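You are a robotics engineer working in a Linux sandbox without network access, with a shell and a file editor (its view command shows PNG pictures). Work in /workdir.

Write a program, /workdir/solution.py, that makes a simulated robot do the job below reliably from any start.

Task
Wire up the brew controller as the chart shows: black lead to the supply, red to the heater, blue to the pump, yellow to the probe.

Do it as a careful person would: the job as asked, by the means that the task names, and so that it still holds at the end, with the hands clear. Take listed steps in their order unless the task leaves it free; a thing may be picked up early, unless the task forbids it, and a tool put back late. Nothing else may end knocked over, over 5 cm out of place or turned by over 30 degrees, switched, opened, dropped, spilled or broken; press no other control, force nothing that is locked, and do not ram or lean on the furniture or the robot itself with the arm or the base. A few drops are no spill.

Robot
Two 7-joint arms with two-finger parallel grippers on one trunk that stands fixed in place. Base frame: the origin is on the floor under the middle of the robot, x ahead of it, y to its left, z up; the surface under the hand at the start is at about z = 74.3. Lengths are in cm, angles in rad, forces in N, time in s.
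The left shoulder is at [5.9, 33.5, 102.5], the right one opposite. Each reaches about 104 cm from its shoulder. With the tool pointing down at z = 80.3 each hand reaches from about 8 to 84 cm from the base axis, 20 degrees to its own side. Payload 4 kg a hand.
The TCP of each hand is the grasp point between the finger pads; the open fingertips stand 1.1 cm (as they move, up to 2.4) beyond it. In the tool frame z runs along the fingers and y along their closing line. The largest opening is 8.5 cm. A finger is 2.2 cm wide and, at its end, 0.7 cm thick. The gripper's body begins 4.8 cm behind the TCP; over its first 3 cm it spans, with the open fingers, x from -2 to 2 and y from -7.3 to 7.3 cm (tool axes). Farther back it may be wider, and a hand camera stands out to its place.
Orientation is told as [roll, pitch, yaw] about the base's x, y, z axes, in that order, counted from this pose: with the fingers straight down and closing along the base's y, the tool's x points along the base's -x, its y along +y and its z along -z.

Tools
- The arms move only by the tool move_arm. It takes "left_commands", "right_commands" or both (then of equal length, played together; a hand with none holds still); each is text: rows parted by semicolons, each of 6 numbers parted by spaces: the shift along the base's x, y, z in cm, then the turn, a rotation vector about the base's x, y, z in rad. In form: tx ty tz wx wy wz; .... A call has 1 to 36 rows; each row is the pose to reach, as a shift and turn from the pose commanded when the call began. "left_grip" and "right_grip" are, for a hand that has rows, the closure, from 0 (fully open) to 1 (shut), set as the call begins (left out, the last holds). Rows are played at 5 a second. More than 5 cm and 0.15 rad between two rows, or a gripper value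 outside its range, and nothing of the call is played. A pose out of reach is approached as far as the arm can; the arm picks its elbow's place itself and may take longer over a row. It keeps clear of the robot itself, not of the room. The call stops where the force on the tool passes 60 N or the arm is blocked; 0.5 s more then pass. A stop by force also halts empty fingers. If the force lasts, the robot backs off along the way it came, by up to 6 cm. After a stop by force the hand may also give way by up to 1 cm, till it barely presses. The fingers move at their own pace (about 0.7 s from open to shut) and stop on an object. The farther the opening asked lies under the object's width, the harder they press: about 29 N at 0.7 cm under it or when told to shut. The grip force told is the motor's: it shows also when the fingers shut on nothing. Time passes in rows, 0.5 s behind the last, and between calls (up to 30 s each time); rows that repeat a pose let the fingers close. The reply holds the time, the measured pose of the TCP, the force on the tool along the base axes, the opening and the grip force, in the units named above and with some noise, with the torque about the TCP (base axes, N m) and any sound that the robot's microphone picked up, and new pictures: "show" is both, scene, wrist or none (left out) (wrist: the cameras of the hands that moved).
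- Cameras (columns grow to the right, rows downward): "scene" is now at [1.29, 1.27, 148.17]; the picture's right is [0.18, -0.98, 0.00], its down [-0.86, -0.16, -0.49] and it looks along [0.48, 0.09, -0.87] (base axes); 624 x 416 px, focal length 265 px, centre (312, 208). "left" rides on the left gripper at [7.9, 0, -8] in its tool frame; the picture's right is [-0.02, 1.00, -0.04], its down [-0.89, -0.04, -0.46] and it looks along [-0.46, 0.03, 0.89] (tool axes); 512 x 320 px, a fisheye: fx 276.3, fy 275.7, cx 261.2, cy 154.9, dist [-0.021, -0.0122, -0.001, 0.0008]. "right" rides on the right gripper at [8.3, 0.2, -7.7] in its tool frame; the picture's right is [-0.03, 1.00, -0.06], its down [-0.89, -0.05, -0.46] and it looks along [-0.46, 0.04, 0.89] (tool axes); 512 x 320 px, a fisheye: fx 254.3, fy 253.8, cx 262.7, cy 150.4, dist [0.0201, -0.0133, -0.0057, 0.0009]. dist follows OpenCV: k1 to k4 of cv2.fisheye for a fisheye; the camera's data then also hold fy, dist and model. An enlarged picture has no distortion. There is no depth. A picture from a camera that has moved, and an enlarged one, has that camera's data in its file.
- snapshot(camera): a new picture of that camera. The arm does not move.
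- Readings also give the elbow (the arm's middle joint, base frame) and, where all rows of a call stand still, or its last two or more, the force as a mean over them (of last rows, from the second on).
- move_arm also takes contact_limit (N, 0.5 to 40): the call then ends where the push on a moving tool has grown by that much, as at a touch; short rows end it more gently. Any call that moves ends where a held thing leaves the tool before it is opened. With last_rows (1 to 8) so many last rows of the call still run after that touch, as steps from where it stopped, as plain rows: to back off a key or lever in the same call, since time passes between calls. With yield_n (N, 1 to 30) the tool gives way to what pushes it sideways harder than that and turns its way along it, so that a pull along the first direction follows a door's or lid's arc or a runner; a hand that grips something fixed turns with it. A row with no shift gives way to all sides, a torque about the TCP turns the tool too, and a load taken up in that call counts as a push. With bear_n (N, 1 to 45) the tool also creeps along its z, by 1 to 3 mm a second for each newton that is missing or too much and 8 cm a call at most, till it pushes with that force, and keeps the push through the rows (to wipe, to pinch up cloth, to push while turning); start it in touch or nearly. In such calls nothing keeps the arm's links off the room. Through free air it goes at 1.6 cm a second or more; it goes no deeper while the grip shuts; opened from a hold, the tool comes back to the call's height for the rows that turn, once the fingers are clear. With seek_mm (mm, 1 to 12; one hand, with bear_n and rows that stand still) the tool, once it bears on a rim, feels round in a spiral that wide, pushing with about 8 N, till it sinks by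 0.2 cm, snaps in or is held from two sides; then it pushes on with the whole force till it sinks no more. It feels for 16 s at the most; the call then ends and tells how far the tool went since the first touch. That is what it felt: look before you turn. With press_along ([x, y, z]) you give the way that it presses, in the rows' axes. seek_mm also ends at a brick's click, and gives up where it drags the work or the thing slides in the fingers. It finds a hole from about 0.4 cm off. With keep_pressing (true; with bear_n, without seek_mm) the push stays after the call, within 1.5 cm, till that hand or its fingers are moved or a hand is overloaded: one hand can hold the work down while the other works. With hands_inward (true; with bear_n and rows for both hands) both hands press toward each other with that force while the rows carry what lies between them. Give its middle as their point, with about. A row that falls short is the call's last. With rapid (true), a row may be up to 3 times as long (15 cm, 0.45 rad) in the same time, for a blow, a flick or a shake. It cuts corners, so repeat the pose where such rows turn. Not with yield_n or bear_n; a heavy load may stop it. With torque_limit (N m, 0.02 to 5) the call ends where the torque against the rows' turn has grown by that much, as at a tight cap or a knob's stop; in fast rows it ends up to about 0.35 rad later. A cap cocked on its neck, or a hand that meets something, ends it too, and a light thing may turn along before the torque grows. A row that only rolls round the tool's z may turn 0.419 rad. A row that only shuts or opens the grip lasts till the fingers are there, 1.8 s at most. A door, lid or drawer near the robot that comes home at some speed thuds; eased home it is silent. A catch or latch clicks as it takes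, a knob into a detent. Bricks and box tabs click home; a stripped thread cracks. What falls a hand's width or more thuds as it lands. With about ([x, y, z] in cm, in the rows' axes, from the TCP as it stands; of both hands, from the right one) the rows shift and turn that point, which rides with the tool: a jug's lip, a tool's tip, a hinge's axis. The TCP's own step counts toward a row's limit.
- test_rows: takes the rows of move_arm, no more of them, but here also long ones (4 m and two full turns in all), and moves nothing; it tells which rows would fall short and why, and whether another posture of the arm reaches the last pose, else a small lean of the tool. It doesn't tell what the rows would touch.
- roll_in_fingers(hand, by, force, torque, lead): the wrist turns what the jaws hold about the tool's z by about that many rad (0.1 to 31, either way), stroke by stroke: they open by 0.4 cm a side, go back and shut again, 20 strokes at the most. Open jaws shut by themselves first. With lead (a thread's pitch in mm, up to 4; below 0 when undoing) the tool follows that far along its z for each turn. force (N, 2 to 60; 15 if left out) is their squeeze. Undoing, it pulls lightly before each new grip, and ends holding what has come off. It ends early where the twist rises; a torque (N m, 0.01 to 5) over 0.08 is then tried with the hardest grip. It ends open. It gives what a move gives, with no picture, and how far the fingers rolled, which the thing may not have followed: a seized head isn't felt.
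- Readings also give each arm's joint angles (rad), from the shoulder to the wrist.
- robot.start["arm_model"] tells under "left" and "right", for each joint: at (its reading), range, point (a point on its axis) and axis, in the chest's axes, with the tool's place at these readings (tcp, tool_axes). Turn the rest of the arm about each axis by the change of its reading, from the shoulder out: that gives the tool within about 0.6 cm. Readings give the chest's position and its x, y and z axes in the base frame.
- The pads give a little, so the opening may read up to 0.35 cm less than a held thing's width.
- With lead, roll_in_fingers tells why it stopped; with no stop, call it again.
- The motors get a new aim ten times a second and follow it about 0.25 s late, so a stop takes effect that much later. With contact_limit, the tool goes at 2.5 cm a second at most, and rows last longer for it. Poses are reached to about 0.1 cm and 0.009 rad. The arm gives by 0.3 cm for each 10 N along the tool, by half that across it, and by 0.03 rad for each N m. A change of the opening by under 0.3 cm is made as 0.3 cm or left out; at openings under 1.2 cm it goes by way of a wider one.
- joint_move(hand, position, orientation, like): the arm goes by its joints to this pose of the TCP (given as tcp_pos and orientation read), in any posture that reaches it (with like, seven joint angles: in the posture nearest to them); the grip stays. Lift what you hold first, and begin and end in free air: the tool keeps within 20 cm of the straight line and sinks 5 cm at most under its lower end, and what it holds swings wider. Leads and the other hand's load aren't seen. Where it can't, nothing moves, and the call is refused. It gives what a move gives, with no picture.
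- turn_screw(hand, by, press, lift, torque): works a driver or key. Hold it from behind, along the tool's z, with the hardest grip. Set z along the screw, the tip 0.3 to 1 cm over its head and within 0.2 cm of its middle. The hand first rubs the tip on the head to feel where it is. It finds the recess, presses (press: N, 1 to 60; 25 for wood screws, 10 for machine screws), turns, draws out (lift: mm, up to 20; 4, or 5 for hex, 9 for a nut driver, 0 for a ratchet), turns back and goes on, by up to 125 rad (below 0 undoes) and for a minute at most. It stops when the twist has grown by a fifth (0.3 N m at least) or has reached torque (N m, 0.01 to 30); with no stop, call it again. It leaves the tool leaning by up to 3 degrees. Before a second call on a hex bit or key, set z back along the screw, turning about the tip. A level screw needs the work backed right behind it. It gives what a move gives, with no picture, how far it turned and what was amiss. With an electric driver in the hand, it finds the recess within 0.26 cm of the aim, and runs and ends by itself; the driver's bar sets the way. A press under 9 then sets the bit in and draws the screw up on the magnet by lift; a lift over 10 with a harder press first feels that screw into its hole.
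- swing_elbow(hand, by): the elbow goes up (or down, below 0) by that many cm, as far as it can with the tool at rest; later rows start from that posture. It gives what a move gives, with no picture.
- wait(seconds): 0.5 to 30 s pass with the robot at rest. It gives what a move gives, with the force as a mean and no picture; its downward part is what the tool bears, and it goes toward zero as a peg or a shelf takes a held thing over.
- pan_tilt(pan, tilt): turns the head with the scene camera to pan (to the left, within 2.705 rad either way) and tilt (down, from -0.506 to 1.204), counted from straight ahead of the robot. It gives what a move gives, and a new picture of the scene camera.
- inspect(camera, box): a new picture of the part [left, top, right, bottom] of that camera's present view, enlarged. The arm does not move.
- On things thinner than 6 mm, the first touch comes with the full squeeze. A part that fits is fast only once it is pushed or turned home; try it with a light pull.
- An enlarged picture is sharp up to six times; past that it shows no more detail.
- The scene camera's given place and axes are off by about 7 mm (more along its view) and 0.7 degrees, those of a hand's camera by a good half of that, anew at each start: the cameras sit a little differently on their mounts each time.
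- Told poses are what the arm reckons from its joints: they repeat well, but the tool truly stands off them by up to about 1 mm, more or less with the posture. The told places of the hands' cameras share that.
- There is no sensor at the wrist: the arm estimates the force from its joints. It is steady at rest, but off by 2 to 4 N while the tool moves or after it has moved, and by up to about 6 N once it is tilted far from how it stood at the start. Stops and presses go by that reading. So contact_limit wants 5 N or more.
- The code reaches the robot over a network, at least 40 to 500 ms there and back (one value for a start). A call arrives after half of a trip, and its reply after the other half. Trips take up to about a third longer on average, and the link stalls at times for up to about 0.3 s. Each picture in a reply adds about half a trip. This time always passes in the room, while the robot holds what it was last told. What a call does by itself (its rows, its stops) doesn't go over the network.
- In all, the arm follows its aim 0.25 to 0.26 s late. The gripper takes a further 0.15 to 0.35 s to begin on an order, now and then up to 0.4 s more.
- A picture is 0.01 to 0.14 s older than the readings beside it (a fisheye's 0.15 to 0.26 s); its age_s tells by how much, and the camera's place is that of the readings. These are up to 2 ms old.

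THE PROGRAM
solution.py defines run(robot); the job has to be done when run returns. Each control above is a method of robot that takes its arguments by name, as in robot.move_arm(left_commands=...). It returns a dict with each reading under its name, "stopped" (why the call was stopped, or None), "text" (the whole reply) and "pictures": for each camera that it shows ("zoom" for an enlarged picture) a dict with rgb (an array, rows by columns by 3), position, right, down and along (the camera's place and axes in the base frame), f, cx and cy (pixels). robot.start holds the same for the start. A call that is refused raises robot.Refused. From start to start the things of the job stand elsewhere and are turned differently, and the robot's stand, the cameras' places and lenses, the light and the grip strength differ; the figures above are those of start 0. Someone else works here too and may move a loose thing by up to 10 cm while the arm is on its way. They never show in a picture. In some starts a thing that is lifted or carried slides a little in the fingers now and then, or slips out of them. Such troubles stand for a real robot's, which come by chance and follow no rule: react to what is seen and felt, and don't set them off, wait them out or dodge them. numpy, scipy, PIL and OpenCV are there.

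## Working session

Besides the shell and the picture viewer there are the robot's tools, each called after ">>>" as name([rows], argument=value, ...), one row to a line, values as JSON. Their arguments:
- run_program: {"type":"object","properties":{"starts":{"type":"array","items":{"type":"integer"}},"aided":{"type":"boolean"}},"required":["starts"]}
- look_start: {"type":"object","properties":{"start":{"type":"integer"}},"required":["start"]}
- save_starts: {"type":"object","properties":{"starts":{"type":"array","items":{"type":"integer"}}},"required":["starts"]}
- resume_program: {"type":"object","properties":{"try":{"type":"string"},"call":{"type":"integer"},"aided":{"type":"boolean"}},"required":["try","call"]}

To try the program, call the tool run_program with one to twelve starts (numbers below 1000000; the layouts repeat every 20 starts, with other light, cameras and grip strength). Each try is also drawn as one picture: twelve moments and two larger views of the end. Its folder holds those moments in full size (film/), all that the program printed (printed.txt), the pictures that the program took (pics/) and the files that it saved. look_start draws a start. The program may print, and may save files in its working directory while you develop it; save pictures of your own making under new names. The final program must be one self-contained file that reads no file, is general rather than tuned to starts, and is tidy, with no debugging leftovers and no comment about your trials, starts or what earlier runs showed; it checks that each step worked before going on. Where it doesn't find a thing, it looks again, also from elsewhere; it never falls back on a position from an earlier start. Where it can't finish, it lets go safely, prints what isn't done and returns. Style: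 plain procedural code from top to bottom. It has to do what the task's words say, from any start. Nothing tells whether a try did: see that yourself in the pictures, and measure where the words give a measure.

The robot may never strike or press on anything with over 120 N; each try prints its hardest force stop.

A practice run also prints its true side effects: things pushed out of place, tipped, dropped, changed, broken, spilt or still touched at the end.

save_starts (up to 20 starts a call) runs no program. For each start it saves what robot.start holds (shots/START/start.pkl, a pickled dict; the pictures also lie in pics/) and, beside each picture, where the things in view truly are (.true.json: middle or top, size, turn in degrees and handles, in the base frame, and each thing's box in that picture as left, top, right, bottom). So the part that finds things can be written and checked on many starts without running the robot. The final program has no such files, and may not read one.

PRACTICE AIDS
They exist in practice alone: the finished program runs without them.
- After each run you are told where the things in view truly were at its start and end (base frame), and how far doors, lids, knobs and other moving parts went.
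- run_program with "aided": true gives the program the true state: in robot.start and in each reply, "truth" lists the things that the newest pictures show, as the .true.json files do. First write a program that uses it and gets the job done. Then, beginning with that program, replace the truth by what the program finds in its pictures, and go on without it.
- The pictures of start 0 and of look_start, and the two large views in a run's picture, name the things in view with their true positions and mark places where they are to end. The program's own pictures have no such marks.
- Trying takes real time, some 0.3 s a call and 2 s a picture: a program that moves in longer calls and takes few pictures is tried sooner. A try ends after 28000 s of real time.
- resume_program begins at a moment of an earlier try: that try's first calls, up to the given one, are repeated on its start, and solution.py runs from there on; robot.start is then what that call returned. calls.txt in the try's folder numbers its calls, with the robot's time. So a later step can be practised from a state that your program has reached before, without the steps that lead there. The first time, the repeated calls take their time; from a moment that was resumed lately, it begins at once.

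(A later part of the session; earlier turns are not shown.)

```bash
cd /workdir && cat dev/b_survey.py dev/c_plugs.py
```

```text
# ---------------------------------------------------------------- sockets

def ring_score(c, points, radius):
    """How much each point of a plane looks like the middle of a pale disc with a dark hole."""
    step = np.linalg.norm(points[0, 1] - points[0, 0])
    k = int(round(1.3 * radius / step))
    d = np.hypot(*np.mgrid[-k:k + 1, -k:k + 1]) * step
    disc = np.clip((radius - d) / step + 0.5, 0, 1) - 1.3 * np.clip((0.25 * radius - d) / step + 0.5, 0, 1)
    score = cv2.matchTemplate(lookup(c, c['rgb'].mean(2), points), disc.astype(np.float32),
                              cv2.TM_CCOEFF_NORMED, mask=(d <= 1.3 * radius).astype(np.float32))
    return np.pad(np.nan_to_num(score, posinf=0, neginf=0), k) * in_view(c, points)


def rough_sockets(c, floor):
    """The eight discs in a line that the head's picture shows, from left to right, or None."""
    plane = grid([0, 0, 79], [0, -1, 0], [-1, 0, 0], (-80, 80), (-100, -35), 0.15)
    score = ring_score(c, plane, 1.15)
    peaks = (score == ndi.maximum_filter(score, 15)) & (score > floor)
    order = np.argsort(-score[peaks])[:40]
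    points, score = plane[peaks][order], score[peaks][order]
    best, found = 0, None
    for first in points:
        for last in points:
            length = np.linalg.norm(last - first)
            if not 36 < length < 52 or (last - first)[1] > -0.7 * length:
                continue
            along, off = (points - first) @ unit(last - first), (points - first) @ cross(UP, unit(last - first))
            row = np.flatnonzero((np.abs(off) < 0.7) & (along > -0.1) & (along < length + 0.1))[:8]
            row = row[np.argsort(along[row])]
            if len(row) == 8 and np.diff(along[row]).min() > 3.5 and score[row].sum() > best:
                best, found = score[row].sum(), points[row]
    return found


def ring_centre(c, guess):
    """Where the picture shows the middle of the disc near guess, on the front's plane; or None."""
    right = S['axes'][0]
    plane = grid(guess, right, -UP, (-3, 3), (-3, 3), 0.05)
    score = ring_score(c, plane, RING)
    if score.max() < 0.55:
        return None
    centre = plane.reshape(-1, 3)[score.argmax()]
    angle, radius = np.linspace(0, 2 * np.pi, 48, endpoint=False), np.arange(0.85, 1.6, 0.01)
    terms = np.c_[np.cos(angle), np.sin(angle), np.ones(48), np.cos(2 * angle), np.sin(2 * angle)]
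    for _ in range(2):
        spokes = centre + (terms[:, :1] * right + terms[:, 1:2] * UP)[:, None] * radius[:, None]
        if not in_view(c, spokes).all():
            return None
        fall = np.maximum(-ndi.gaussian_filter1d(lookup(c, c['rgb'].mean(2), spokes), 4, axis=1, order=1), 0)
        weight = np.maximum(fall - 0.5 * fall.max(1, keepdims=True), 0) + 1e-9
        edge = weight @ radius / weight.sum(1)
        good = np.ones(48, bool)
        for _ in range(4):                        # a cord may lie across part of the rim
            fit = np.linalg.lstsq(terms[good], edge[good], rcond=None)[0]
            miss = np.abs(edge - terms @ fit)
            good = miss < max(0.04, 2.5 * np.median(miss))
        centre = centre + fit[0] * right + fit[1] * UP
    return centre if (miss < 0.045).sum() >= 36 else None


def see_rings(c):
    rays = S['sockets'] - c['position']
    rays /= np.linalg.norm(rays, axis=1, keepdims=True)
    facing = np.flatnonzero((rays @ S['axes'][1] > 0.4) & (rays @ c['along'] > 0.6))
    found = {k: ring_centre(c, S['sockets'][k]) for k in facing}
    return {k: centre for k, centre in found.items() if centre is not None}


def row_shift(pictures):
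    """The shift of the whole row that lays it best on the discs in all the pictures."""
    (right, inward, _), middle = S['axes'], S['sockets'].mean(0)
    span = np.arange(-5, 5.01, 0.3)
    shifts = np.stack(np.meshgrid(span, span, span), -1).reshape(-1, 3)
    total = np.zeros(len(shifts))
    for c in pictures:
        score = ring_score(c, grid(middle, right, -UP, (-36, 36), (-12, 12), 0.15), RING)
        score = cv2.GaussianBlur(ndi.maximum_filter(np.maximum(score - 0.45, 0), 7), (0, 0), 2)
        rays = S['sockets'] + shifts[:, None] - c['position']
        hits = c['position'] - middle + rays * ((middle - c['position']) @ inward / (rays @ inward))[..., None]
        total += ndi.map_coordinates(score, [(12 - hits[..., 2]) / 0.15, (36 + hits @ right) / 0.15], order=0).sum(1)
    return shifts[total.argmax()]


def adjust(views):
    """Fits the sockets' places and the errors of the cameras' mounts to the discs seen in all views."""
    names, guess = list(S['errors']), S['sockets']

    def misses(x):
        sockets, errors, slack = x[:24].reshape(8, 3), x[24:42].reshape(3, 6), x[42:].reshape(-1, 3)
        out = []
        for (name, c, rings), off in zip(views, slack):
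            true = corrected(c, errors[names.index(name)])
            seen = (np.array(list(rings.values())) - c['position']) @ camera_axes(c).T
            due = (sockets[list(rings)] - true['position'] - off) @ camera_axes(true).T
            seen *= (np.linalg.norm(due, axis=1) / np.linalg.norm(seen, axis=1))[:, None]
            out.append((due - seen).ravel() / (0.1 if name == 'scene' else 0.02))
        return np.concatenate(out + [
            (errors / [0.4, 0.4, 0.4, 0.008, 0.008, 0.008]).ravel(), slack.ravel() / 0.04,
            (sockets - guess).ravel() / 3, np.diff(sockets[2:6], 2, axis=0).ravel() / 0.03,
            np.diff(sockets, axis=0) @ S['axes'][1] / 0.4])

    x = least_squares(misses, np.r_[guess.ravel(), np.zeros(18 + 3 * len(views))], loss='soft_l1', f_scale=2).x
    S['errors'] = dict(zip(names, x[24:42].reshape(3, 6)))
    set_row(x[:24].reshape(8, 3))
    log('survey', [len(v[2]) for v in views], 'spacing', np.diff(to_row(S['sockets'])[:, 0]), 'n', to_row(S['sockets'])[:, 1], 'z', S['sockets'][:, 2], 'slack', np.abs(x[42:]).max(), S['origin'], heading(S['axes'][1]))  #dev


def ring_views(hand):
    """States from which the hand's camera sees the sockets while turned in many different ways."""
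    right, inward, _ = S['axes']
    targets = (2, 4, 1, 6, 0) if hand == 'left' else (5, 3, 6, 1, 7)
    views = []
    for turn, lean in ((0.3, 0.35), (0.9, 0.5), (1.6, 0.75), (2.4, 0.95), (3.14, 1.05), (3.9, 0.95),
                       (4.7, 0.75), (5.4, 0.5), (6.0, 0.35)):
        R = rotation(UP * (heading(inward) + turn)) @ DOWN
        options = [aimed(hand, S['sockets'][k], rotation(right * lean * part) @ R, 24)
                   for part in (1, 0.8) for k in targets]
        views += [x for x in options if x is not None][:1]
    chain = [parked(hand)]
    for x in sorted(views, key=lambda x: x[5]):
        if passable(hand, [chain[-1], x], hull(8.5), 3.0):
            chain.append(x)
    return chain[1:]


def survey():
    """Finds the sockets with the head, then measures them with both hands; tells whether that worked."""
    S['errors'] = {name: np.zeros(6) for name in ('left', 'right', 'scene')}
    for pan, near, far, floor in ((0, 48, 85, 0.45), (0.3, 42, 95, 0.4), (-0.3, 42, 95, 0.4), (0.1, 42, 95, 0.3)):
        S['head'] = call('pan_tilt', pan=pan, tilt=0.88)['pictures']['scene']
        front = zoom('scene', np.array([[x, 55 * side + 60 * pan, 79] for x in (near, far) for side in (-1, 1)]))
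        rough = rough_sockets(front, floor)
        if rough is not None:
            break
    else:
        return False
    set_row(rough)
    shots = []
    for hand in SIDE:
        views = ring_views(hand)
        passed = []
        for i, x in enumerate(views):
            passed.append(x)
            if i in np.round(np.linspace(0, len(views) - 1, 5)):
                move(hand, *passed)
                shots.append((hand, snapshot(hand)))
                passed = []
        park(hand)
    set_row(rough + row_shift([c for _, c in shots]))
    views = [(hand, c, see_rings(c)) for hand, c in shots]
    views = [view for view in views if view[2]]
    adjust(views + [('scene', front, dict(enumerate(rough)))])
    keep('survey', (shots, front, rough, S['sockets'], S['errors']))  #dev
    S['labels'] = ['SUPPLY', 'HEATER', 'PUMP', 'SUPPLY', 'PROBE', 'HEATER', 'PUMP', 'PROBE']
    return len(views) >= 4


# ---------------------------------------------------------------- plugs in pictures

def table_colour(c, points):
    seen = in_view(c, points)
    pixels = lookup(c, c['rgb'], points)[seen] if seen.any() else c['rgb'].reshape(-1, 3)
    return np.median(pixels, 0)


def tints(c, table):
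    """For each lead a picture that runs from 0 on the table to 1 on that lead's colour."""
    own = np.log(cv2.GaussianBlur(c['rgb'].astype(np.float32), (0, 0), 0.8) + 8)
    r, g, b = np.moveaxis(own - np.log(table + 8).astype(np.float32), 2, 0)
    cool, warm_table = own[..., 2] - own[..., 0], float(np.log((table[0] + 8) / (table[2] + 8)))
    red = ramp(r - g, 0.12, 0.36)
    grey = ramp(-cool, 0.7 * warm_table + 0.15, 0.4 * warm_table + 0.08) * ramp(cool, 0.35, 0.15) * (1 - red)
    return {'black': ramp(np.minimum(b - r, 0.3) - r, 0.5, 0.9) * grey,
            'red': red,
            'blue': ramp(cool, 0.05, 0.35),
            'yellow': ramp(g - b, 0.12, 0.36) * ramp(g, -0.7, -0.4) * (1 - red)}


def plug_axes(poses):
    return Rotation.from_euler('ZYX', poses[..., 3:6]).as_matrix()


def body_edges():
    """Points along the twelve edges of a plug's body, each with its edge's side and direction."""
    found = []
    for axis in range(3):
        along = np.roll([1, 0, 0], axis)
        for side in (np.roll([0, a, b], axis) for a in (-1, 1) for b in (-1, 1)):
            for t in (-0.85, -0.51, -0.17, 0.17, 0.51, 0.85) if axis == 0 else (-0.95, -0.7, 0.7, 0.95):
                found.append((side, along, (side + t * along) * (HALF - ROUND)))
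    return [np.array(column, float) for column in zip(*found)]


EDGE_SIDE, EDGE_ALONG, EDGE_POINT = body_edges()


def plug_score(poses, views, band):
    """Near 1 where the tint fills a plug's outline, ends within band of it and runs on as a cord."""
    R, total = plug_axes(poses), 0
    tail = np.array([[-2.0, 0, 0], [-2.4, 0, 0], [-2.8, 0, 0]])
    for c, tint in views:
        def at(local):
            return lookup(c, tint, poses[:, None, :3] + local @ R.transpose(0, 2, 1))

        eye = np.einsum('nji,nj->ni', R, c['position'] - poses[:, :3])
        rays = eye[:, None] - EDGE_POINT
        rays /= np.linalg.norm(rays, axis=2, keepdims=True)
        out = np.cross(EDGE_ALONG, rays)
        size = np.linalg.norm(out, axis=2)
        out *= (np.sign((out * EDGE_SIDE).sum(2)) / (size + 1e-9))[..., None]
        weight = size * ((rays * EDGE_SIDE > 0).sum(2) == 1) * np.where(EDGE_ALONG[:, 0], 1, 0.7)
        edge = at(EDGE_POINT + out * (ROUND - band)) - at(EDGE_POINT + out * (ROUND + band))
        flank = np.cross([1, 0, 0], eye)[:, None]
        flank *= 0.65 / np.linalg.norm(flank, axis=2, keepdims=True)
        cord = at(tail) - 0.5 * (at(tail + flank) + at(tail - flank)) - 0.4 * at(-1.15 * tail)
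        total = total + 0.75 * (edge * weight).sum(1) / weight.sum(1) + 0.25 * cord.mean(1)
    return total / len(views)


def distinct(plugs):
    kept = []
    for plug in sorted(plugs, key=lambda plug: -plug['score']):
        if all(np.linalg.norm((plug['pose'] - other['pose'])[:3]) > 1.4 for other in kept):
            kept.append(plug)
    return kept


def find_plugs(c, tint, plane, colour):
    """The plugs of one colour that lie on a level plane, the surest first."""
    step = np.linalg.norm(plane[0, 1] - plane[0, 0])
    k = int(0.6 / step)
    disc = np.hypot(*np.mgrid[-k:k + 1, -k:k + 1]) * step <= 0.6
    filled = cv2.filter2D(lookup(c, tint, plane), -1, (disc / disc.sum()).astype(np.float32))
    blob = cv2.GaussianBlur(filled, (0, 0), 0.4 / step) - 0.7 * cv2.GaussianBlur(filled, (0, 0), 1.8 / step)
    peaks = (blob == ndi.maximum_filter(blob, int(1.2 / step))) & (filled > 0.55) & (blob > 0.15)
    peaks &= ~hidden(c, plane) & ndi.minimum_filter(in_view(c, plane), int(3 / step))
    span = np.linspace(-0.7, 0.7, 5)
    offsets = np.array([[x, y, 0, yaw, 0, 0] for x in span for y in span for yaw in np.arange(24) * np.pi / 12])
    found = []
    for point in plane[peaks][np.argsort(-blob[peaks])[:10]]:
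        poses = offsets + np.r_[point, 0, 0, 0]
        score = plug_score(poses, [(c, tint)], 0.35)
        if score.max() > 0.35:
            pose = climb(lambda poses: plug_score(poses, [(c, tint)], 0.2), poses[score.argmax()],
                         [0.2, 0.2, 0, 0.15, 0, 0], 5, 96)
            found.append({'colour': colour, 'pose': pose, 'score': plug_score(pose[None], [(c, tint)], 0.28)[0]})
    return distinct([plug for plug in found if plug['score'] > 0.5])


def find_cord(colour):
    """Straight stretches of a lead's cord with bare table on both sides, each like a plug that lies along it."""
    right, inward, _ = S['axes']
    down, along = np.mgrid[-11:12, -11:12] * 0.2
    angles, found = np.arange(18) * np.pi / 18, []
    for c, maps, plane in S['overview']:
        low = plane - 0.5 * UP
        own, every = lookup(c, maps[colour], low), lookup(c, np.max(list(maps.values()), axis=0), low)
        if colour == 'black':                     # the shaded side of another cord looks black too
            own = own - ndi.maximum_filter(lookup(c, maps['red'] + maps['blue'] + maps['yellow'], low), 5)
        scores = []
        for angle in angles:
            short = np.abs(along * np.cos(angle) - down * np.sin(angle)) < 1.5
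            off = np.abs(along * np.sin(angle) + down * np.cos(angle))
            core, flanks = short & (off < 0.15), short & (off > 0.55) & (off < 1.8)
            scores.append(cv2.filter2D(own, -1, core / core.sum()) - 3 * cv2.filter2D(every, -1, flanks / flanks.sum()))
        best = np.max(scores, axis=0) * ~hidden(c, low)
        for i, j in np.argwhere((best == ndi.maximum_filter(best, 9)) & (best > 0.3)):
            yaw = heading(right) + angles[np.argmax([score[i, j] for score in scores])]
            found.append({'pose': np.r_[plane[i, j], yaw, 0, 0], 'score': best[i, j]})
    return found


def hidden(c, points):
    """Where the camera's line of sight to points on the table meets a box, a plugged plug or no table."""
    q, eye = to_row(points), to_row(c['position'])
    out = q[..., 1] < -21
    blocks = [b for b in S['blocks'] if b[4] < 15] + [S['blocks'][-1] - [0, 0, 0, 0, 30]]
    for e in to_row(S['sockets'])[list(S['seated']), 0]:
        blocks.append([e - 1.3, e + 1.3, -4.2, 0, SOCKET_HEIGHT + 1, SOCKET_HEIGHT - 1])
    for b in blocks:
        for height in np.linspace(b[5] if len(b) > 5 else 0.8, b[4] - 0.3, 7):
            p = q + (eye - q) * ((height - q[..., 2]) / (eye[2] - q[..., 2]))[..., None]
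            out |= (p[..., 0] > b[0]) & (p[..., 0] < b[1]) & (p[..., 1] > b[2]) & (p[..., 1] < b[3])
    return out


def level_plane(middle, wide, deep, step, height=HALF[2]):
    right, inward, _ = S['axes']
    return grid(np.r_[middle[:2], S['origin'][2] + height], right, -inward, (-wide, wide), (-deep, deep), step)


def look_round():
    """All loose plugs that the head sees; also keeps its pictures of the leads."""
    for hand in SIDE:
        park(hand)
    plugs, S['overview'] = [], []
    planes = [level_plane(from_row([e, 5, 0]), 26, 28, 0.2) for e in (0, -46, 46)]
    for plane in planes:
        c = zoom('scene', plane[[0, -1]][:, [0, -1]])
        if not S['overview']:
            table = table_colour(c, level_plane(from_row([0, -10, 0]), 24, 7, 0.5))
        maps = tints(c, table)
        S['overview'].append((c, maps, plane))
        for colour in LEADS:
            plugs += find_plugs(c, maps[colour], plane, colour)
    keep('round', [c for c, _, _ in S['overview']])  #dev
    return distinct(plugs)


def look_close(hand, point, wide=7.0):
    """The plugs that the hand's camera sees round a point on the table, and its picture of each lead."""
    plane = level_plane(point, wide, wide, 0.15)
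    c = zoom(hand, plane[[0, -1]][:, [0, -1]])
    maps = tints(c, table_colour(c, np.where(hidden(c, plane)[..., None], c['position'] + 9 * UP, plane)))
    keep('close', (hand, c, point, here(hand), S.get('truth')))  #dev
    return distinct([plug for colour in LEADS for plug in find_plugs(c, maps[colour], plane, colour)]), c, maps
```

```bash
cd /workdir && cat dev/d_act.py; cat build rt lg
```

```text
# ---------------------------------------------------------------- planning a grasp

def front_of(pose):
    return pose[:3] + HALF[0] * plug_axes(pose)[:, 0]


def in_hand(grasp):
    """The tool's axes and the TCP, in the axes of the plug that it holds and from that plug's front."""
    tilt, facing = grasp['tilt'], grasp['facing']
    x, z = np.array([np.cos(tilt), 0, np.sin(tilt)]), np.array([np.sin(tilt), 0, -np.cos(tilt)])
    past = (HALF[2] - 0.2 - 1.1 * abs(np.sin(tilt)) - 1.5 * abs(np.sin(grasp['roll']))) / np.cos(tilt)
    return np.c_[facing * x, [0, -facing, 0], z], [-grasp['back'], 0, 0] - (TIP - past) * z


def holding(hand, held, front, yaw, pitch=0.0, roll=0.0):
    """The state that puts a held plug's front there and turns it so, or None."""
    R = plug_axes(np.array([0, 0, 0, yaw, pitch, roll]))
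    return state(hand, front + R @ held[1], R @ held[0])


def over_plug(hand, grasp, pose):
    return holding(hand, in_hand(grasp), front_of(pose), pose[3], pose[4], grasp['roll'])


def at_socket(hand, held, k, gap, roll, rise=0.0):
    inward = S['axes'][1]
    return holding(hand, held, S['sockets'][k] - gap * inward + rise * UP, heading(inward), 0.0, roll)


def loaded(held):
    """The hull of the shut gripper with the plug in it."""
    plug = np.array([[1.4, 0, 0], [0, 0.8, 0], [0, -0.8, 0], [-4, 0, 0]])
    return np.vstack([hull(1.6), (plug - held[1]) @ held[0]])


def grasps(back, openings, tilts):
    """Ways to set the fingers on a plug or a cord, the best first; only some fit for plugging in."""
    found = [{'back': back, 'opening': opening, 'facing': facing, 'tilt': tilt, 'roll': roll,
              'fit': 0.1 < tilt < 0.55,
              'cost': openings.index(opening) + 3 * abs(tilt - tilts[0]) + 6 * abs(roll) + 0.5 * (facing < 0)}
             for opening in openings for facing in (1, -1) for tilt in tilts for roll in (0, 0.15, -0.15, 0.28, -0.28)]
    return sorted(found, key=lambda grasp: grasp['cost'])


GRASPS = grasps(1.8, (2.8, 2.2), (0.2, 0.35, 0.5, 0.65, 0.8, 0.0, -0.25))
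PINCHES = grasps(HALF[0], (2.0,), (0.0, 0.15, -0.15, 0.3, -0.3))


def fingers_free(grasp, plug, plugs):
    """Whether both fingertips come down beside the plug without meeting another one."""
    across = grasp['opening'] / 2 + np.array([0, 0.35, 0.7])
    tips = np.array([[HALF[0] - grasp['back'] + x, s * y, 0] for x in np.linspace(-1.2, 1.1, 6)
                     for y in across for s in (-1, 1)])
    tips = plug['pose'][:3] + tips @ plug_axes(plug['pose']).T
    for other in plugs:
        if other is not plug:
            x, y, _ = ((tips - other['pose'][:3]) @ plug_axes(other['pose'])).T
            if np.any((np.abs(x) < HALF[0] + 0.1) & (np.abs(y) < HALF[1] + 0.1)
                      | (np.abs(x) < 2.6) & (np.abs(y) < 0.4)):
                return False
    return True


def takes(plug, plugs, hands, choice):
    """Yields each hand, grasp and state with which the plug can be taken, the best first."""
    for grasp in choice:
        if not fingers_free(grasp, plug, plugs):
            continue
        for hand in hands:
            x = over_plug(hand, grasp, plug['pose'])
            if x is not None and passable(hand, [shifted(x, 9 * UP), x], hull(grasp['opening']), 0.35):
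                yield hand, grasp, x


def socket_roll(hand, held, k):
    """The least roll of a held plug with which the hand can push it into socket k, or None."""
    for roll in (0, 0.2 * -SIDE[hand], 0.4 * -SIDE[hand]):
        last = [at_socket(hand, held, k, gap, roll, rise) for gap, rise in ((7, 4), (3, 3.5), (2.3, 0), (0, 0))]
        if passable(hand, last, hull(2.6), 0.0) and at_socket(hand, held, k, -2.0, roll) is not None:
            return roll
    return None


def doubt(plug):
    """A cost for a plug that was poorly seen or has been tried in vain."""
    tried = sum(np.linalg.norm((place - plug['pose'][:3])[:2]) < 2 for place in S['failed'])
    return 12 * max(0, 0.8 - plug['score']) + 3 * tried


def choose(colour, plugs, hands, sockets):
    """The best next step for a lead: a plug, a hand, a grasp and a socket (None to lay it elsewhere)."""
    plans = []
    for plug in [plug for plug in plugs if plug['colour'] == colour and doubt(plug) < 5.5][:3]:
        ways = list(takes(plug, plugs, hands, GRASPS))
        for k in sockets:
            for hand, grasp, x in [way for way in ways if way[1]['fit']][:14]:
                roll = socket_roll(hand, in_hand(grasp), k)
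                if roll is not None:
                    far = np.linalg.norm(S['sockets'][k] - x[:3]) + 0.6 * np.linalg.norm(to_wrist(hand, x[:3], DOWN))
                    plans.append((doubt(plug) + grasp['cost'] + 2 * abs(roll) + 0.04 * far, plug, hand, grasp, k))
        for hand, grasp, x in ways[:1]:
            plans.append((doubt(plug) + grasp['cost'] + 7, plug, hand, grasp, None))
    return min(plans, key=lambda plan: plan[0])[1:] if plans else None


# ---------------------------------------------------------------- planning a carry

def anchor():
    """The socket in which the other end of the present lead sits, or None."""
    return next((k for k, seat in S['seated'].items() if seat['colour'] == S['lead']), None)


def bare_spots(colours):
    """Places on the table clear of the boxes and of its edge, each with a cost for what lies round it."""
    right, inward, _ = S['axes']
    patch = grid([0, 0, -0.5], right, inward, (-6, 6), (-6, 6), 0.25)
    weight = np.exp(-(patch[..., :2] ** 2).sum(2) / (2 * 2.7 ** 2))
    tints_seen = [(c, sum(maps[colour] for colour in colours)) for c, maps, _ in S['overview']]
    spots = []
    for e in np.arange(-54, 54.1, 2):
        for n in (-10, -8) if abs(e) < 30 else (-8, -5.5, -3, 0, 3):
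            if n < -5 or abs(e) > 35:
                place = from_row([e, n, HALF[2]])
                crowd = np.max([lookup(c, tint, place + patch) for c, tint in tints_seen], axis=0)
                tried = sum(np.linalg.norm(other - place) < 5 for other in S['failed'])
                spots.append((30 * (crowd * weight).sum() / weight.sum() + 0.08 * max(0, -3 - n) + tried, place))
    return spots


def landings(spots, start, goal):
    """Spots for the free end of a lead that is lifted at start and laid out straight toward goal, the best first."""
    def cost(spot):
        crowd, place = spot
        between = np.linspace(place, np.r_[goal[:2], place[2]], 12)
        far = np.linalg.norm(between[-1] - place)
        return (crowd + 0.07 * abs(far - 35) + 0.04 * np.linalg.norm(place - start[:3])
                + 10 * (not 22 < far < 41) + 10 * (room(between) < 4))
    return [place for _, place in sorted(spots, key=cost)]


def raised(hand, p, yaw):
    """The state at p with this yaw in which the tool leans outward enough for the arm, or None."""
    axis = cross(unit(to_wrist(hand, p, DOWN) * [1, 1, 0]), UP)[:2]
    for lean in (0.2, 0.4, 0.6, 0.8, 1.0):
        least, x = (np.r_[p, part * axis, yaw] for part in (lean, lean + 0.15))
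        if passable(hand, [least, least, x], np.zeros((1, 3))):
            return x
    return None


def hang_way(hand, held, start, spot, goal):
    """States that lift a loose lead till it hangs, and states that then lay it out from spot to goal; or None.

    The cord is stiff: pulled along the table, it would shove its other plug over the edge.
    """
    first, foot = to_row(start[:3])[:2], to_row(spot)[:2] + [0, 3]
    own = np.array([np.sign(first[0]) * max(abs(first[0]), 34), max(first[1], 2)] if abs(first[0]) > 12
                   else [first[0], -6])
    for column in (own, (own + foot) / 2, foot):
        places = from_row([[*(first + column) / 2, 21], [*column, 36], [*column, HANG], [*foot, HANG]])
        for parts in ((0.15, 0.5, 0.8, 1), (0.1, 0.35, 0.55, 0.7), (0.5, 0.9, 1, 1), (0, 0.1, 0.2, 0.4)):
            way = [shifted(start, 9 * UP)]
            way += [raised(hand, p, start[5] + part * (goal[5] - start[5])) for p, part in zip(places, parts)]
            if passable(hand, way + [goal], loaded(held), 0.2):
                return way[:-1], [way[-1], goal]
    return None


def low_way(hand, held, start, goal):
    """States that bring the held plug low round the boxes' ends to the goal, or None."""
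    body, first = loaded(held), shifted(start, 5.0 * UP)
    a, b = to_row(first[:3]), to_row(goal[:3])
    side = np.sign(a[0])
    routes = [[]] if a[1] < -6 else []
    for out, front in ((31, -9), (35, -11), (33, -14)):
        corner = np.array([a[0] if abs(a[0]) < out and a[1] < -1 else side * out, front, a[2] + 1])
        routes += [[corner], [np.array([side * max(out + 2, abs(a[0])), a[1] - 1, a[2]]), corner]]
    for route in routes:
        last = route[-1] if route else a
        high = np.r_[last[:2] + (b - last)[:2] * min(1, 7 / np.linalg.norm((b - last)[:2])), max(b[2], last[2])]
        places = from_row(np.array([a] + route + [high, b]))
        run = np.r_[0, np.cumsum(np.linalg.norm(np.diff(places, axis=0), axis=1))]
        for begin in run[:-1]:                    # the plug turns from this point of the way on
            parts = ramp(run, begin, run[-1] + 1e-6)
            way = [np.r_[p, (first + (goal - first) * part)[3:]] for p, part in zip(places, parts)]
            if passable(hand, way, body, 0.1):
                return way, []
    return None


def way_to(hand, held, goal, hang):
    """The way to goal, as the states to feel along and the states in free air; or None."""
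    start = here(hand)
    if hang:
        for spot in landings(bare_spots([colour for colour in LEADS if colour != S['lead']]), start, goal)[:12]:
            way = hang_way(hand, held, start, spot, goal)
            if way:
                log('  landing', to_row(spot))  #dev
                return way
    return low_way(hand, held, start, goal)


def way_to_table(hand, held, sockets, hang):
    """The way to just over a bare spot from which some hand can bring a plug to one of the sockets, or None."""
    yaw, usual, k = heading(S['axes'][1]), in_hand(GRASPS[0]), anchor()
    hands = [other for other in SIDE if any(socket_roll(other, usual, j) is not None for j in sockets)]
    spots = bare_spots([colour for colour in LEADS if colour != S['lead'] or not hang])
    for _, place in sorted(spots, key=lambda spot: spot[0] + 0.03 * np.linalg.norm(spot[1] - here(hand)[:3])):
        if k is not None and np.linalg.norm(place - S['sockets'][k]) > 32:
            continue
        if all(holding(other, usual, place + 5 * S['axes'][1], yaw) is None for other in hands):
            continue
        for turn in (0, 0.7, -0.7, 1.4, -1.4):
            low, goal = (holding(hand, held, place + S['axes'][1] + rise * UP, yaw + turn) for rise in (0, 6))
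            way = passable(hand, [goal, low], loaded(held)) and way_to(hand, held, goal, hang)
            if way:
                return way
    return None


# ---------------------------------------------------------------- handling a plug

def approach(colour, plugs, sockets):
    """Brings a hand over a plug that it has just seen from two sides; gives the plan for it, or None."""
    hands, before = list(SIDE), None
    for _ in range(5):
        plan = choose(colour, plugs, hands, sockets)
        if plan is None:
            return None
        plug, hand, grasp, k = plan
        log('  plan', colour, to_row(plug['pose'][:3]), round(wrap(plug['pose'][3] - heading(S['axes'][1])), 2), round(plug['score'], 2), hand, {k: round(v, 2) for k, v in grasp.items()}, k)  #dev
        over = shifted(over_plug(hand, grasp, plug['pose']), 9 * UP)
        if plug.get('sure') and np.abs(over - here(hand))[[3, 4, 5]].max() < 0.3:
            return plan
        aside = [shifted(over, 4 * UP + side * 6 * tool_axes(over)[:, 1]) for side in (1, -1, 0.5, -0.5)]
        aside = sorted((x for x in aside if passable(hand, [x, over], hull(3.0), 1.0)),
                       key=lambda x: np.linalg.norm(to_wrist(hand, x[:3], tool_axes(x))))
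        hands = [hand]
        if not travel(hand, aside[0] if aside and before is None else over, opening=4.5):
            S['failed'].append(plug['pose'][:3])
            return None
        seen, c, maps = look_close(hand, plug['pose'][:3], 7.0)
        same = [other for other in seen if other['colour'] == colour
                and np.linalg.norm((other['pose'] - plug['pose'])[:2]) < 2.5]
        log('  seen', [(p['colour'], to_row(p['pose'][:3]), round(p['score'], 2)) for p in seen])  #dev
        if not same:
            S['failed'].append(plug['pose'][:3])
            return None
        plug = min(same, key=lambda other: np.linalg.norm((other['pose'] - plug['pose'])[:2]))
        views = [(c, maps[colour])]
        plug['pose'] = climb(lambda poses: plug_score(poses, views, 0.1), plug['pose'], [0.1, 0.1, 0, 0.06, 0, 0])
        if before is not None:
            both = views + [before]
            pose = climb(lambda poses: plug_score(poses, both, 0.25), plug['pose'], [0.2, 0.2, 0.6, 0.05, 0.15, 0.1], 8, 240)
            pose = climb(lambda poses: plug_score(poses, both, 0.1), pose, [0.06, 0.06, 0.2, 0.03, 0.08, 0.08], 8, 240)
            scores = [plug_score(pose[None], [view], 0.25)[0] for view in both]
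            log('  stereo', to_row(pose[:3]), pose[4:], 'flat', to_row(plug['pose'][:3]), np.array(scores), truth_of(colour, plug['pose']))  #dev
            plug['sure'] = min(scores) > 0.45
            if plug['sure'] and (pose[2] - plug['pose'][2] > 0.4):
                plug['pose'] = pose
        before = views[0]
        plug['score'] = 1.0
        plugs = [plug] + [other for other in seen if other is not plug and other['colour'] != colour] + [
            dict(other, colour=None) for other in seen if other is not plug and other['colour'] == colour]
        sockets = sockets if k is None else [k]
    return None


def truth_of(colour, pose):  #dev
    ts = [t for t in S.get('truth') or [] if t['name'] == colour + ' plug']  #dev
    if not ts: return ''  #dev
    t = min(ts, key=lambda t: np.linalg.norm(np.array(t['centre']) - pose[:3]))  #dev
    d = (pose[:3] - t['centre']) @ plug_axes(pose) - [-0.075 if colour == 'yellow' else 0.125, 0, 0]  #dev
    return f"err {d} yaw {wrap(2 * (pose[3] - np.radians(t['yaw'] - 90))) / 2:.2f} tilt {t['tilt']}"  #dev


def take(plug, hand, grasp):
    """Goes down beside a plug or cord till the fingertips touch, and shuts; gives how it is held, or None."""
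    pose, cord = plug['pose'], grasp in PINCHES
    x = over_plug(hand, grasp, pose)
    move(hand, shifted(x, 5 * UP), opening=grasp['opening'], hold=3)
    clear = move(hand, shifted(x, 1.6 * UP), step=1.0, hold=0, contact_limit=8)
    touched = clear and not move(hand, shifted(x, -0.65 * UP), step=0.15, hold=1, contact_limit=6)
    above = here(hand)[2] - x[2]
    log('  touch', touched, round(above, 2), reading(hand, 'wrist_force'))  #dev
    lying = pose[2] - S['origin'][2] < HALF[2] + 0.3
    lowest = above + (0.0 if cord else 0.2) if touched and lying else 0.0
    for rest in (lowest, lowest + 0.35):          # the second time over a cord that lies beside the plug
        if above > 0.7 or rest > 0.75:
            break
        move(hand, shifted(x, rest * UP))
        width = grip(hand, 0.0)
        log('  width', width, round(rest, 2), reading(hand, 'wrist_force'))  #dev
        if (width < 1.0) if cord else abs(width - 2 * HALF[1]) < 0.14:
            axes, place = in_hand(grasp)
            return axes, place + (rest if lying and rest > 0.3 else 0) * UP
        grip(hand, grasp['opening'])
        if width < 1.0:
            break
    move(hand, shifted(here(hand), 6 * UP))
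    S['failed'].append(pose[:3])
    return None


def take_cord(colour, plugs):
    """Pinches the lead's cord where it lies clear; gives the hand and how it holds, or None."""
    own = [plug['pose'][:3] for plug in plugs if plug['colour'] == colour]

    def cost(cord):
        near = min((np.linalg.norm(cord['pose'][:3] - place) for place in own), default=7)
        return doubt(cord) + 0.2 * abs(near - 7)

    for cord in sorted(find_cord(colour), key=cost)[:25]:
        hands = sorted(SIDE, key=lambda hand: np.linalg.norm(to_wrist(hand, cord['pose'][:3], DOWN)))
        for hand, grasp, x in takes(cord, plugs, hands, PINCHES):
            log('  pinch', to_row(cord['pose'][:3]), round(cord['score'], 2), hand, grasp)  #dev
            held = travel(hand, shifted(x, 9 * UP)) and take(cord, hand, grasp)
            return (hand, held) if held else None
    return None


def unplug(k):
    """Draws the plug out of socket k as it was put in; gives the hand and how it holds, or None."""
    hand, held, x = (S['seated'][k][name] for name in ('hand', 'held', 'state'))
    if travel(hand, shifted(x, 8 * UP - 1.5 * S['axes'][1]), opening=2.7) and move(
            hand, shifted(x, 2.5 * UP), x, step=0.6, contact_limit=8):
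        move(hand, x)
        if abs(grip(hand, 0.0) - 2 * HALF[1]) < 0.3:
            nudge(hand, -3.5 * S['axes'][1], rows=14)
            del S['seated'][k]
            return hand, held
    let_go(hand)
    return None


def held_pose(hand, held):
    """Where the front of the held plug is, and the plug's axes."""
    p, R = tool_pose(hand)
    return p - R @ held[0].T @ held[1], R @ held[0].T


def side_views(viewer, hand, target):
    """States from which the viewer's camera sees the target in the other hand from the side, the best first."""
    right, inward, _ = S['axes']
    c, (p0, R0), (p, R) = S['start']['pictures'][viewer], tool_pose(viewer, S['start']), tool_pose(hand)
    holder, body, found = p + hull(1.6) @ R.T, hull(8.5), []
    for rise, ahead in ((0.35, 0.15), (0.5, 0.2), (0.5, 0.45), (0.65, 0.3)):
        out = unit(-SIDE[viewer] * right - ahead * inward)
        eye = target + 25 * unit(out + rise * UP)
        for lean in (0.5, 0.7, 0.9, 1.1):
            for swing in (-0.6, -0.3, 0, 0.3, 0.6):
                for yaw in np.arange(16) * np.pi / 8:
                    axes = rotation(lean * cross(UP, rotation(swing * UP) @ out)) @ rotation(yaw * UP) @ DOWN
                    u, v = project(c, c['position'] + R0 @ axes.T @ (target - eye))[0] - [c['cx'], c['cy'] - 45]
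                    x = state(viewer, eye - axes @ R0.T @ (c['position'] - p0), axes) if abs(u) < 130 > 2 * abs(v) else None
                    if x is not None:
                        points = x[:3] + body @ axes.T
                        if (to_row(points)[:, 2].min() > 7 and room(points) > 2
                                and np.linalg.norm(points[:, None] - holder, axis=2).min() > 6):
                            found.append((4 * (rise + ahead) + np.hypot(u, v) / 200 + 0.3 * abs(x[5] - parked(viewer)[5]), x))
    return [x for _, x in sorted(found, key=lambda item: item[0])]


def look_in_hand(hand, held):
    viewer = next(other for other in SIDE if other != hand)
    front, axes = held_pose(hand, held)
    for x in side_views(viewer, hand, front - 1.5 * axes[:, 0])[:20]:
        if passable(viewer, [here(viewer), x], hull(8.5), 1.5):
            move(viewer, x, opening=8.5, hold=3)
            break
    else:
        log('  NO SIDE VIEW')  #dev
        return None
    c = zoom(viewer, front + np.array([[a, 0, b] for a in (-6, 3) for b in (-3, 3)]) @ axes.T)
    keep('side', (hand, c, held, here(hand), S['lead'], S.get('truth'), S['reply'][hand + '_opening'], S['sockets']))  #dev
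    return c


def poke(hand, home, pin):
    """Pushes the pin forward, giving way to all side forces. Gives the outcome and where the pin met the front."""
    right, inward, _ = S['axes']
    base, start = reading(hand, 'wrist_force'), here(hand)
    by, sent, gap, met, outcome = 0.7 * inward, np.zeros(3), pin + 0.6, None, 'stuck'
    trace = []  #dev
    for _ in range(16):
        reply = nudge(hand, by, rows=2, hold=1)
        sent, last = sent + by, gap
        off = S['axes'] @ (here(hand) - home)[:3]
        force = S['axes'] @ (reading(hand, 'wrist_force') - base)
        gap, met = -off[1], off[::2] if met is None else met
        trace.append(f'{gap:.2f}/{-force[1]:.0f}({force[0]:.0f},{force[2]:.0f})')  #dev
        if 'snap' in str(reply.get('heard')):
            nudge(hand, 0.25 * inward, rows=2)
            sent, outcome = sent + 0.25 * inward, 'home'
        elif reading(hand, 'opening') < 1.0:
            outcome = 'lost'
        elif -force[1] > 7 and last - gap < 0.05 and gap > pin - 0.22:
            outcome = 'missed'
        if outcome != 'stuck' or reply['stopped'] or -force[1] > PUSH or gap < -0.7:
            break
        by = 0.3 * inward + 0.04 * (force[0] * right + force[2] * UP)
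    log('   poke', met, outcome, *trace, 'end', S['axes'] @ (here(hand) - home)[:3], (here(hand) - home)[3:])  #dev
    nudge(hand, ((here(hand) - start)[:3] if outcome == 'home' else 0) - sent, rows=3)
    return outcome, met


def push_home(hand, held, k, roll, pin, catch):
    """Pushes the pin into socket k, each time where the hole is likeliest; tells whether it went home."""
    right, inward, _ = S['axes']
    home = at_socket(hand, held, k, 0, roll)
    if not move(hand, at_socket(hand, held, k, 3.2, roll, 3.5), at_socket(hand, held, k, 2.6, roll), step=1.5,
                hold=0, contact_limit=10):
        return False
    places = np.stack(np.meshgrid(np.arange(-0.6, 0.61, 0.03), np.arange(-1, 1.01, 0.03)), -1)
    belief = (1 + (places[..., 0] / 0.2) ** 2 + ((places[..., 1] - 0.08) / 0.3) ** 2) ** -2.0
    stuck = 0
    for _ in range(int(4 / catch)):
        aim = places.reshape(-1, 2)[cv2.GaussianBlur(belief, (0, 0), 0.6 * catch / 0.03).argmax()]
        x = shifted(home, aim[0] * right + aim[1] * UP - (pin + 0.6) * inward)
        for _ in range(3):
            move(hand, x, step=0.7, hold=1)
            if np.linalg.norm((here(hand) - x)[:3]) < 0.3 * catch:
                break
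        outcome, met = poke(hand, home, pin)
        stuck += outcome == 'stuck'
        if outcome in ('home', 'lost') or stuck == 2:
            return outcome == 'home'
        if outcome == 'missed':
            belief *= 1 - 0.9 * np.exp(-(np.linalg.norm(places - met, axis=2) / catch) ** 4)
    return False


def let_go(hand):
    grip(hand, 2.7)
    x = here(hand)
    move(hand, shifted(x, 2 * UP - 0.2 * S['axes'][1]), shifted(x, 8 * UP - 1.5 * S['axes'][1]), step=1.5, hold=0)


def carry(hand, way):
    """Follows a way; where the lead snags, goes back along it. Tells whether the load arrived."""
    felt, free = way
    start, width = here(hand), reading(hand, 'opening')
    for i, x in enumerate(felt):
        if not move(hand, x, step=2, hold=0, contact_limit=12):
            if reading(hand, 'opening') > width - 0.5:
                move(hand, *felt[:i][::-1], shifted(start, 3 * UP), step=2, contact_limit=12)
            return False
    return all(move(hand, x, step=1.6, hold=3) for x in free) and reading(hand, 'opening') > width - 0.5


def set_down(hand):
    x = here(hand)
    if room(x[:3] * [1, 1, 0] + S['origin'][2] * UP + np.zeros((1, 3))) > 1.5:
        move(hand, np.r_[x[:2], S['origin'][2] + TIP + 0.1, x[3:]], step=0.8, hold=0, contact_limit=7)
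    let_go(hand)


def deliver(hand, held, k, hang):
    """Brings what the hand holds into socket k; without a socket, or where that fails, onto a bare spot."""
    colour, width = S['lead'], reading(hand, 'opening')
    roll = None if k is None else socket_roll(hand, held, k)
    way = roll is not None and way_to(hand, held, at_socket(hand, held, k, 7, roll, 4), hang)
    if way:
        look_in_hand(hand, held)
        if carry(hand, way):
            look_in_hand(hand, held)
            if push_home(hand, held, k, roll, *PINS[colour]):
                S['seated'][k] = {'colour': colour, 'hand': hand, 'held': held, 'state': here(hand)}
                let_go(hand)
                return
            x = here(hand)
            move(hand, shifted(x, -2 * S['axes'][1]), shifted(x, 4 * UP - 6 * S['axes'][1]), step=1.5)
        hang = False
    if reading(hand, 'opening') > width - 0.5:
        way = way_to_table(hand, held, open_sockets(colour), hang)
        log('  lay', way and to_row((way[0] + way[1])[-1][:3]))  #dev
        if way:
            carry(hand, way)
    if reading(hand, 'opening') > width - 0.5:
        set_down(hand)
    else:
        log('  LOST')  #dev
        let_go(hand)


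def open_sockets(colour):
    return [k for k, label in enumerate(S['labels']) if label == LEADS[colour] and k not in S['seated']]


def wire(colour):
    """Plugs in both ends of one lead."""
    S['lead'], S['failed'] = colour, []
    misses = 0
    for _ in range(9):
        sockets = open_sockets(colour)
        if not sockets:
            return
        mark(colour)  #dev
        plugs = look_round()
        log(colour, sockets, [(to_row(p['pose'][:3])[:2], round(float(p['score']), 2)) for p in plugs if p['colour'] == colour], S['reply']['time_s'])  #dev
        k, loose = None, anchor() is None
        if misses < 3 and choose(colour, plugs, list(SIDE), sockets):
            plan = approach(colour, plugs, sockets)
            held = plan and take(*plan[:3])
            load, k = ((plan[1], held), plan[3]) if held else (None, None)
        elif loose:
            load = take_cord(colour, plugs)
        else:
            k, loose = anchor(), True
            load = unplug(k)
        misses = 0 if load else misses + 1
        if load:
            deliver(*load, k, loose)


def run(robot):
    S.update(robot=robot, start=robot.start, reply=robot.start, seated={})
    clear_view()
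    if not survey():
        print('Not done: the sockets were not found, so no lead is plugged in.')
        return
    for colour in LEADS:
        wire(colour)
    look_round()  #dev
    for hand in SIDE:
        park(hand)
    for colour, name in LEADS.items():
        if open_sockets(colour):
            print(f'Not done: the {colour} lead does not join the controller and the {name.lower()}.')
    log('END', sorted(S['seated']), S['reply']['time_s'])  #dev
#!/bin/bash
# build [final] : makes solution.py from the parts; 'final' strips the #dev lines
cd /workdir; cat $(cat dev/LIB) > solution.py
if [ "$1" = final ]; then grep -v '#dev$' solution.py | cat -s > /tmp/s.py; python3 - <<'P'
import re
s=open('/workdir/solution.py').read()
s=''.join(l for l in s.splitlines(True) if not l.rstrip().endswith('#dev'))
open('/workdir/solution.py','w').write(re.sub(r'\n{4,}','\n\n\n',s))
P
fi
python3 -m py_compile solution.py && wc -l solution.py
#!/bin/bash
# rt script.py args : run a dev script with the dev library in front
cd /workdir; f=$1; shift; rm -f view/m.png
(echo "import sys; sys.path.insert(0,'/workdir')"; cat $(cat dev/LIB) $f) > /tmp/t_$$.py; python3 /tmp/t_$$.py "$@"; rm /tmp/t_$$.py
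#!/usr/bin/env python3
# lg RUN [from] [to] : compact log
import re,sys
out=[]; rnd=-1
for l in open(sys.argv[1]+'/log.txt'):
    l=l.rstrip()
    if ' to [' in l or l.startswith('survey') or 'None snap' in l: continue
    if 'MARK' in l: rnd+=1; mk=l.split()[-1]; continue
    if 'as much as was asked' in l: l='  !felt'
    if l.startswith('  touch') and out and out[-1][1]=='  !felt': out.pop()
    l=re.sub(r'np\.float(64|32)\(([^)]*)\)',r'\2',l).replace('array(','').replace('])',']').replace("'",'')
    l=re.sub(r'(\.\d\d)\d+',r'\1',l); l=re.sub(r'(?<=\S) +',' ',l).replace('[ ','[').replace(' 0.78]',']').replace(' 0.77]',']')
    l=re.sub(r'\{back: \S+ opening: (\S+), facing: (\S+), tilt: (\S+), roll: (\S+), fit.*\}',r'o\1 f\2 t\3 r\4',l)
    if l.startswith('  plan') and out and out[-1][1].startswith('  plan') and out[-1][1].split()[-6:]==l.split()[-6:]: continue
    if l.startswith('  seen'):
        if '-s' not in sys.argv: continue
    if l.startswith('  plan') and any(o[1].startswith('  plan') and o[0]==rnd and o[1].split()[-6:]==l.split()[-6:] for o in out[-3:]): continue
    if l.startswith('   poke') and '-p' not in sys.argv: w=l.split(' end')[0].split(); l='   '+' '.join([x for x in w if '/' not in x]+[w[-1]]+['max',str(max(int(x.split('/')[1].split('(')[0]) for x in w if '/' in x))])
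    if not l.startswith(' ') and not l.startswith('END'): l=f'#{rnd}@{mk} '+re.sub(r',? ?\(\[[^\]]*\], 0\.5\d?\)','',l)
    out.append((rnd,l))
a=[int(x) for x in sys.argv[2:] if x[0]!='-']+[0,999][len([x for x in sys.argv[2:] if x[0]!='-']):]
line=''
for r,l in out:
    if a[0]<=r<=a[1]: line+=('\n' if l[0]!=' ' else ' |')+l.strip()[:220]
print(line)
```

View /workdir/start0/pics/000_scene.png

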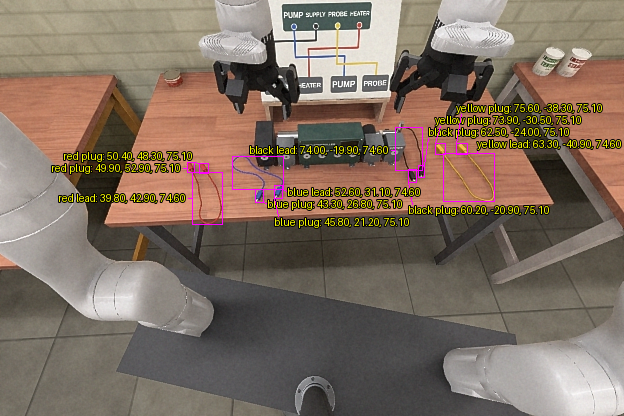

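```bash
cd /workdir && ls runs | tail -12; ls runs/023*/ | head -40; cat dev/x5.py dev/draw.py mont.py; nproc; free -g; df -h . | tail -1
```

```text
015_start0
016_start0
017_start0
018_start0
019_start0
020_start0
021_start0
022_start0
022_start1
022_start10
022_start12
023_start10
000_side.pkl
calls.txt
film
film.png
log.txt
pics
printed.txt
solution.py

def run(robot):
    restore(robot,'/workdir/runs/022_start10/mark_66.pkl'); S['kept']=[]
    hand='right'; held=in_hand(GRASPS[0]); k=0; right,inward,_=S['axes']; pin=0.95
    move(hand,at_socket(hand,held,k,7,0,8)); look_in_hand(hand,held)
    move(hand, at_socket(hand, held, k, 3.2, 0, 3.5), at_socket(hand, held, k, 2.6, 0), step=1.5)
    for dp,dy in ((0,0),(-0.05,0),(0.05,0),(-0.025,0.05),(-0.025,-0.05),(-0.1,0)):
        home=holding(hand,held,S['sockets'][k],heading(inward)+dy,dp,0)
        x=shifted(home,0.05*UP+0.04*right-(pin+0.6)*inward); move(hand,x,step=0.7,hold=1); move(hand,x,step=0.7,hold=1)
        log('P',dp,dy); o,_=poke(hand,home,pin)
        zoom('left',S['sockets'][k]+np.array([[0,b,c] for b in (-7,1) for c in (-2.5,2.5)])@S['axes'])
        log('P',[(to_row(np.array(t['centre'])),t['yaw'],t['tilt']) for t in S['truth'] if t['name']=='black plug'])
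        if o=='home': nudge(hand,-2.6*inward,rows=10)
from PIL import Image
def draw_plug(c,pose,tint=None,size=200,half=3.5):
    R=plug_axes(pose); uv=project(c,pose[:3])[0]; s=c['f']/((pose[:3]-c['position'])@c['along'])*half; k=size/(2*s)
    A=np.array([[k,0,size/2-k*(uv[0]-0.5)-0.5],[0,k,size/2-k*(uv[1]-0.5)-0.5]])
    outs=[]
    for src in ([c['rgb']] if tint is None else [c['rgb'],np.dstack([tint*255]*3).astype(np.uint8)]):
        im=cv2.warpAffine(src,A,(size,size),flags=cv2.INTER_CUBIC)
        P=np.array([[a,b,d] for a in(-1,1) for b in(-1,1) for d in(-1,1)])*HALF
        q=(project(c,pose[:3]+P@R.T)-uv)*k+size/2
        cv2.polylines(im,[cv2.convexHull((q*16).astype(np.int32))],True,(0,255,0),1,cv2.LINE_AA,4)
        q=((project(c,pose[:3]+np.array([[1.425,0,0],[2.4,0,0]])@R.T)-uv)*k+size/2)
        cv2.line(im,tuple((q[0]*16).astype(int)),tuple((q[1]*16).astype(int)),(0,255,255),1,cv2.LINE_AA,4); outs.append(im)
    return np.hstack(outs)
def sheet(ims,cols):
    while len(ims)%cols: ims.append(ims[0]*0)
    Image.fromarray(np.vstack([np.hstack(ims[i:i+cols]) for i in range(0,len(ims),cols)])).save('view/m.png')
import sys, cv2, numpy as np
def mont(out, files, cols=2, size=None):
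    ims=[cv2.imread(f) if isinstance(f,str) else f for f in files]
    if size: ims=[cv2.resize(i,None,fx=size/max(i.shape[:2]),fy=size/max(i.shape[:2]),interpolation=cv2.INTER_AREA) for i in ims]
    h=max(i.shape[0] for i in ims); w=max(i.shape[1] for i in ims)
    rows=(len(ims)+cols-1)//cols
    M=np.zeros((rows*h,cols*w,3),np.uint8)
    for k,i in enumerate(ims):
        M[k//cols*h:k//cols*h+i.shape[0],k%cols*w:k%cols*w+i.shape[1]]=i
        if isinstance(files[k],str): cv2.putText(M,files[k].split('/')[-1][:-4],(k%cols*w+3,k//cols*h+14),0,0.45,(0,255,255),1)
    cv2.imwrite(out,M)
if __name__=='__main__':
    mont(sys.argv[1],sys.argv[4:],int(sys.argv[2]),int(sys.argv[3]) or None)
2
               total        used        free      shared  buff/cache   available
Mem:               3           0           3           0           0           3
Swap:              0           0           0
/dev/vda        252G  2.8G   79G   4% /
```

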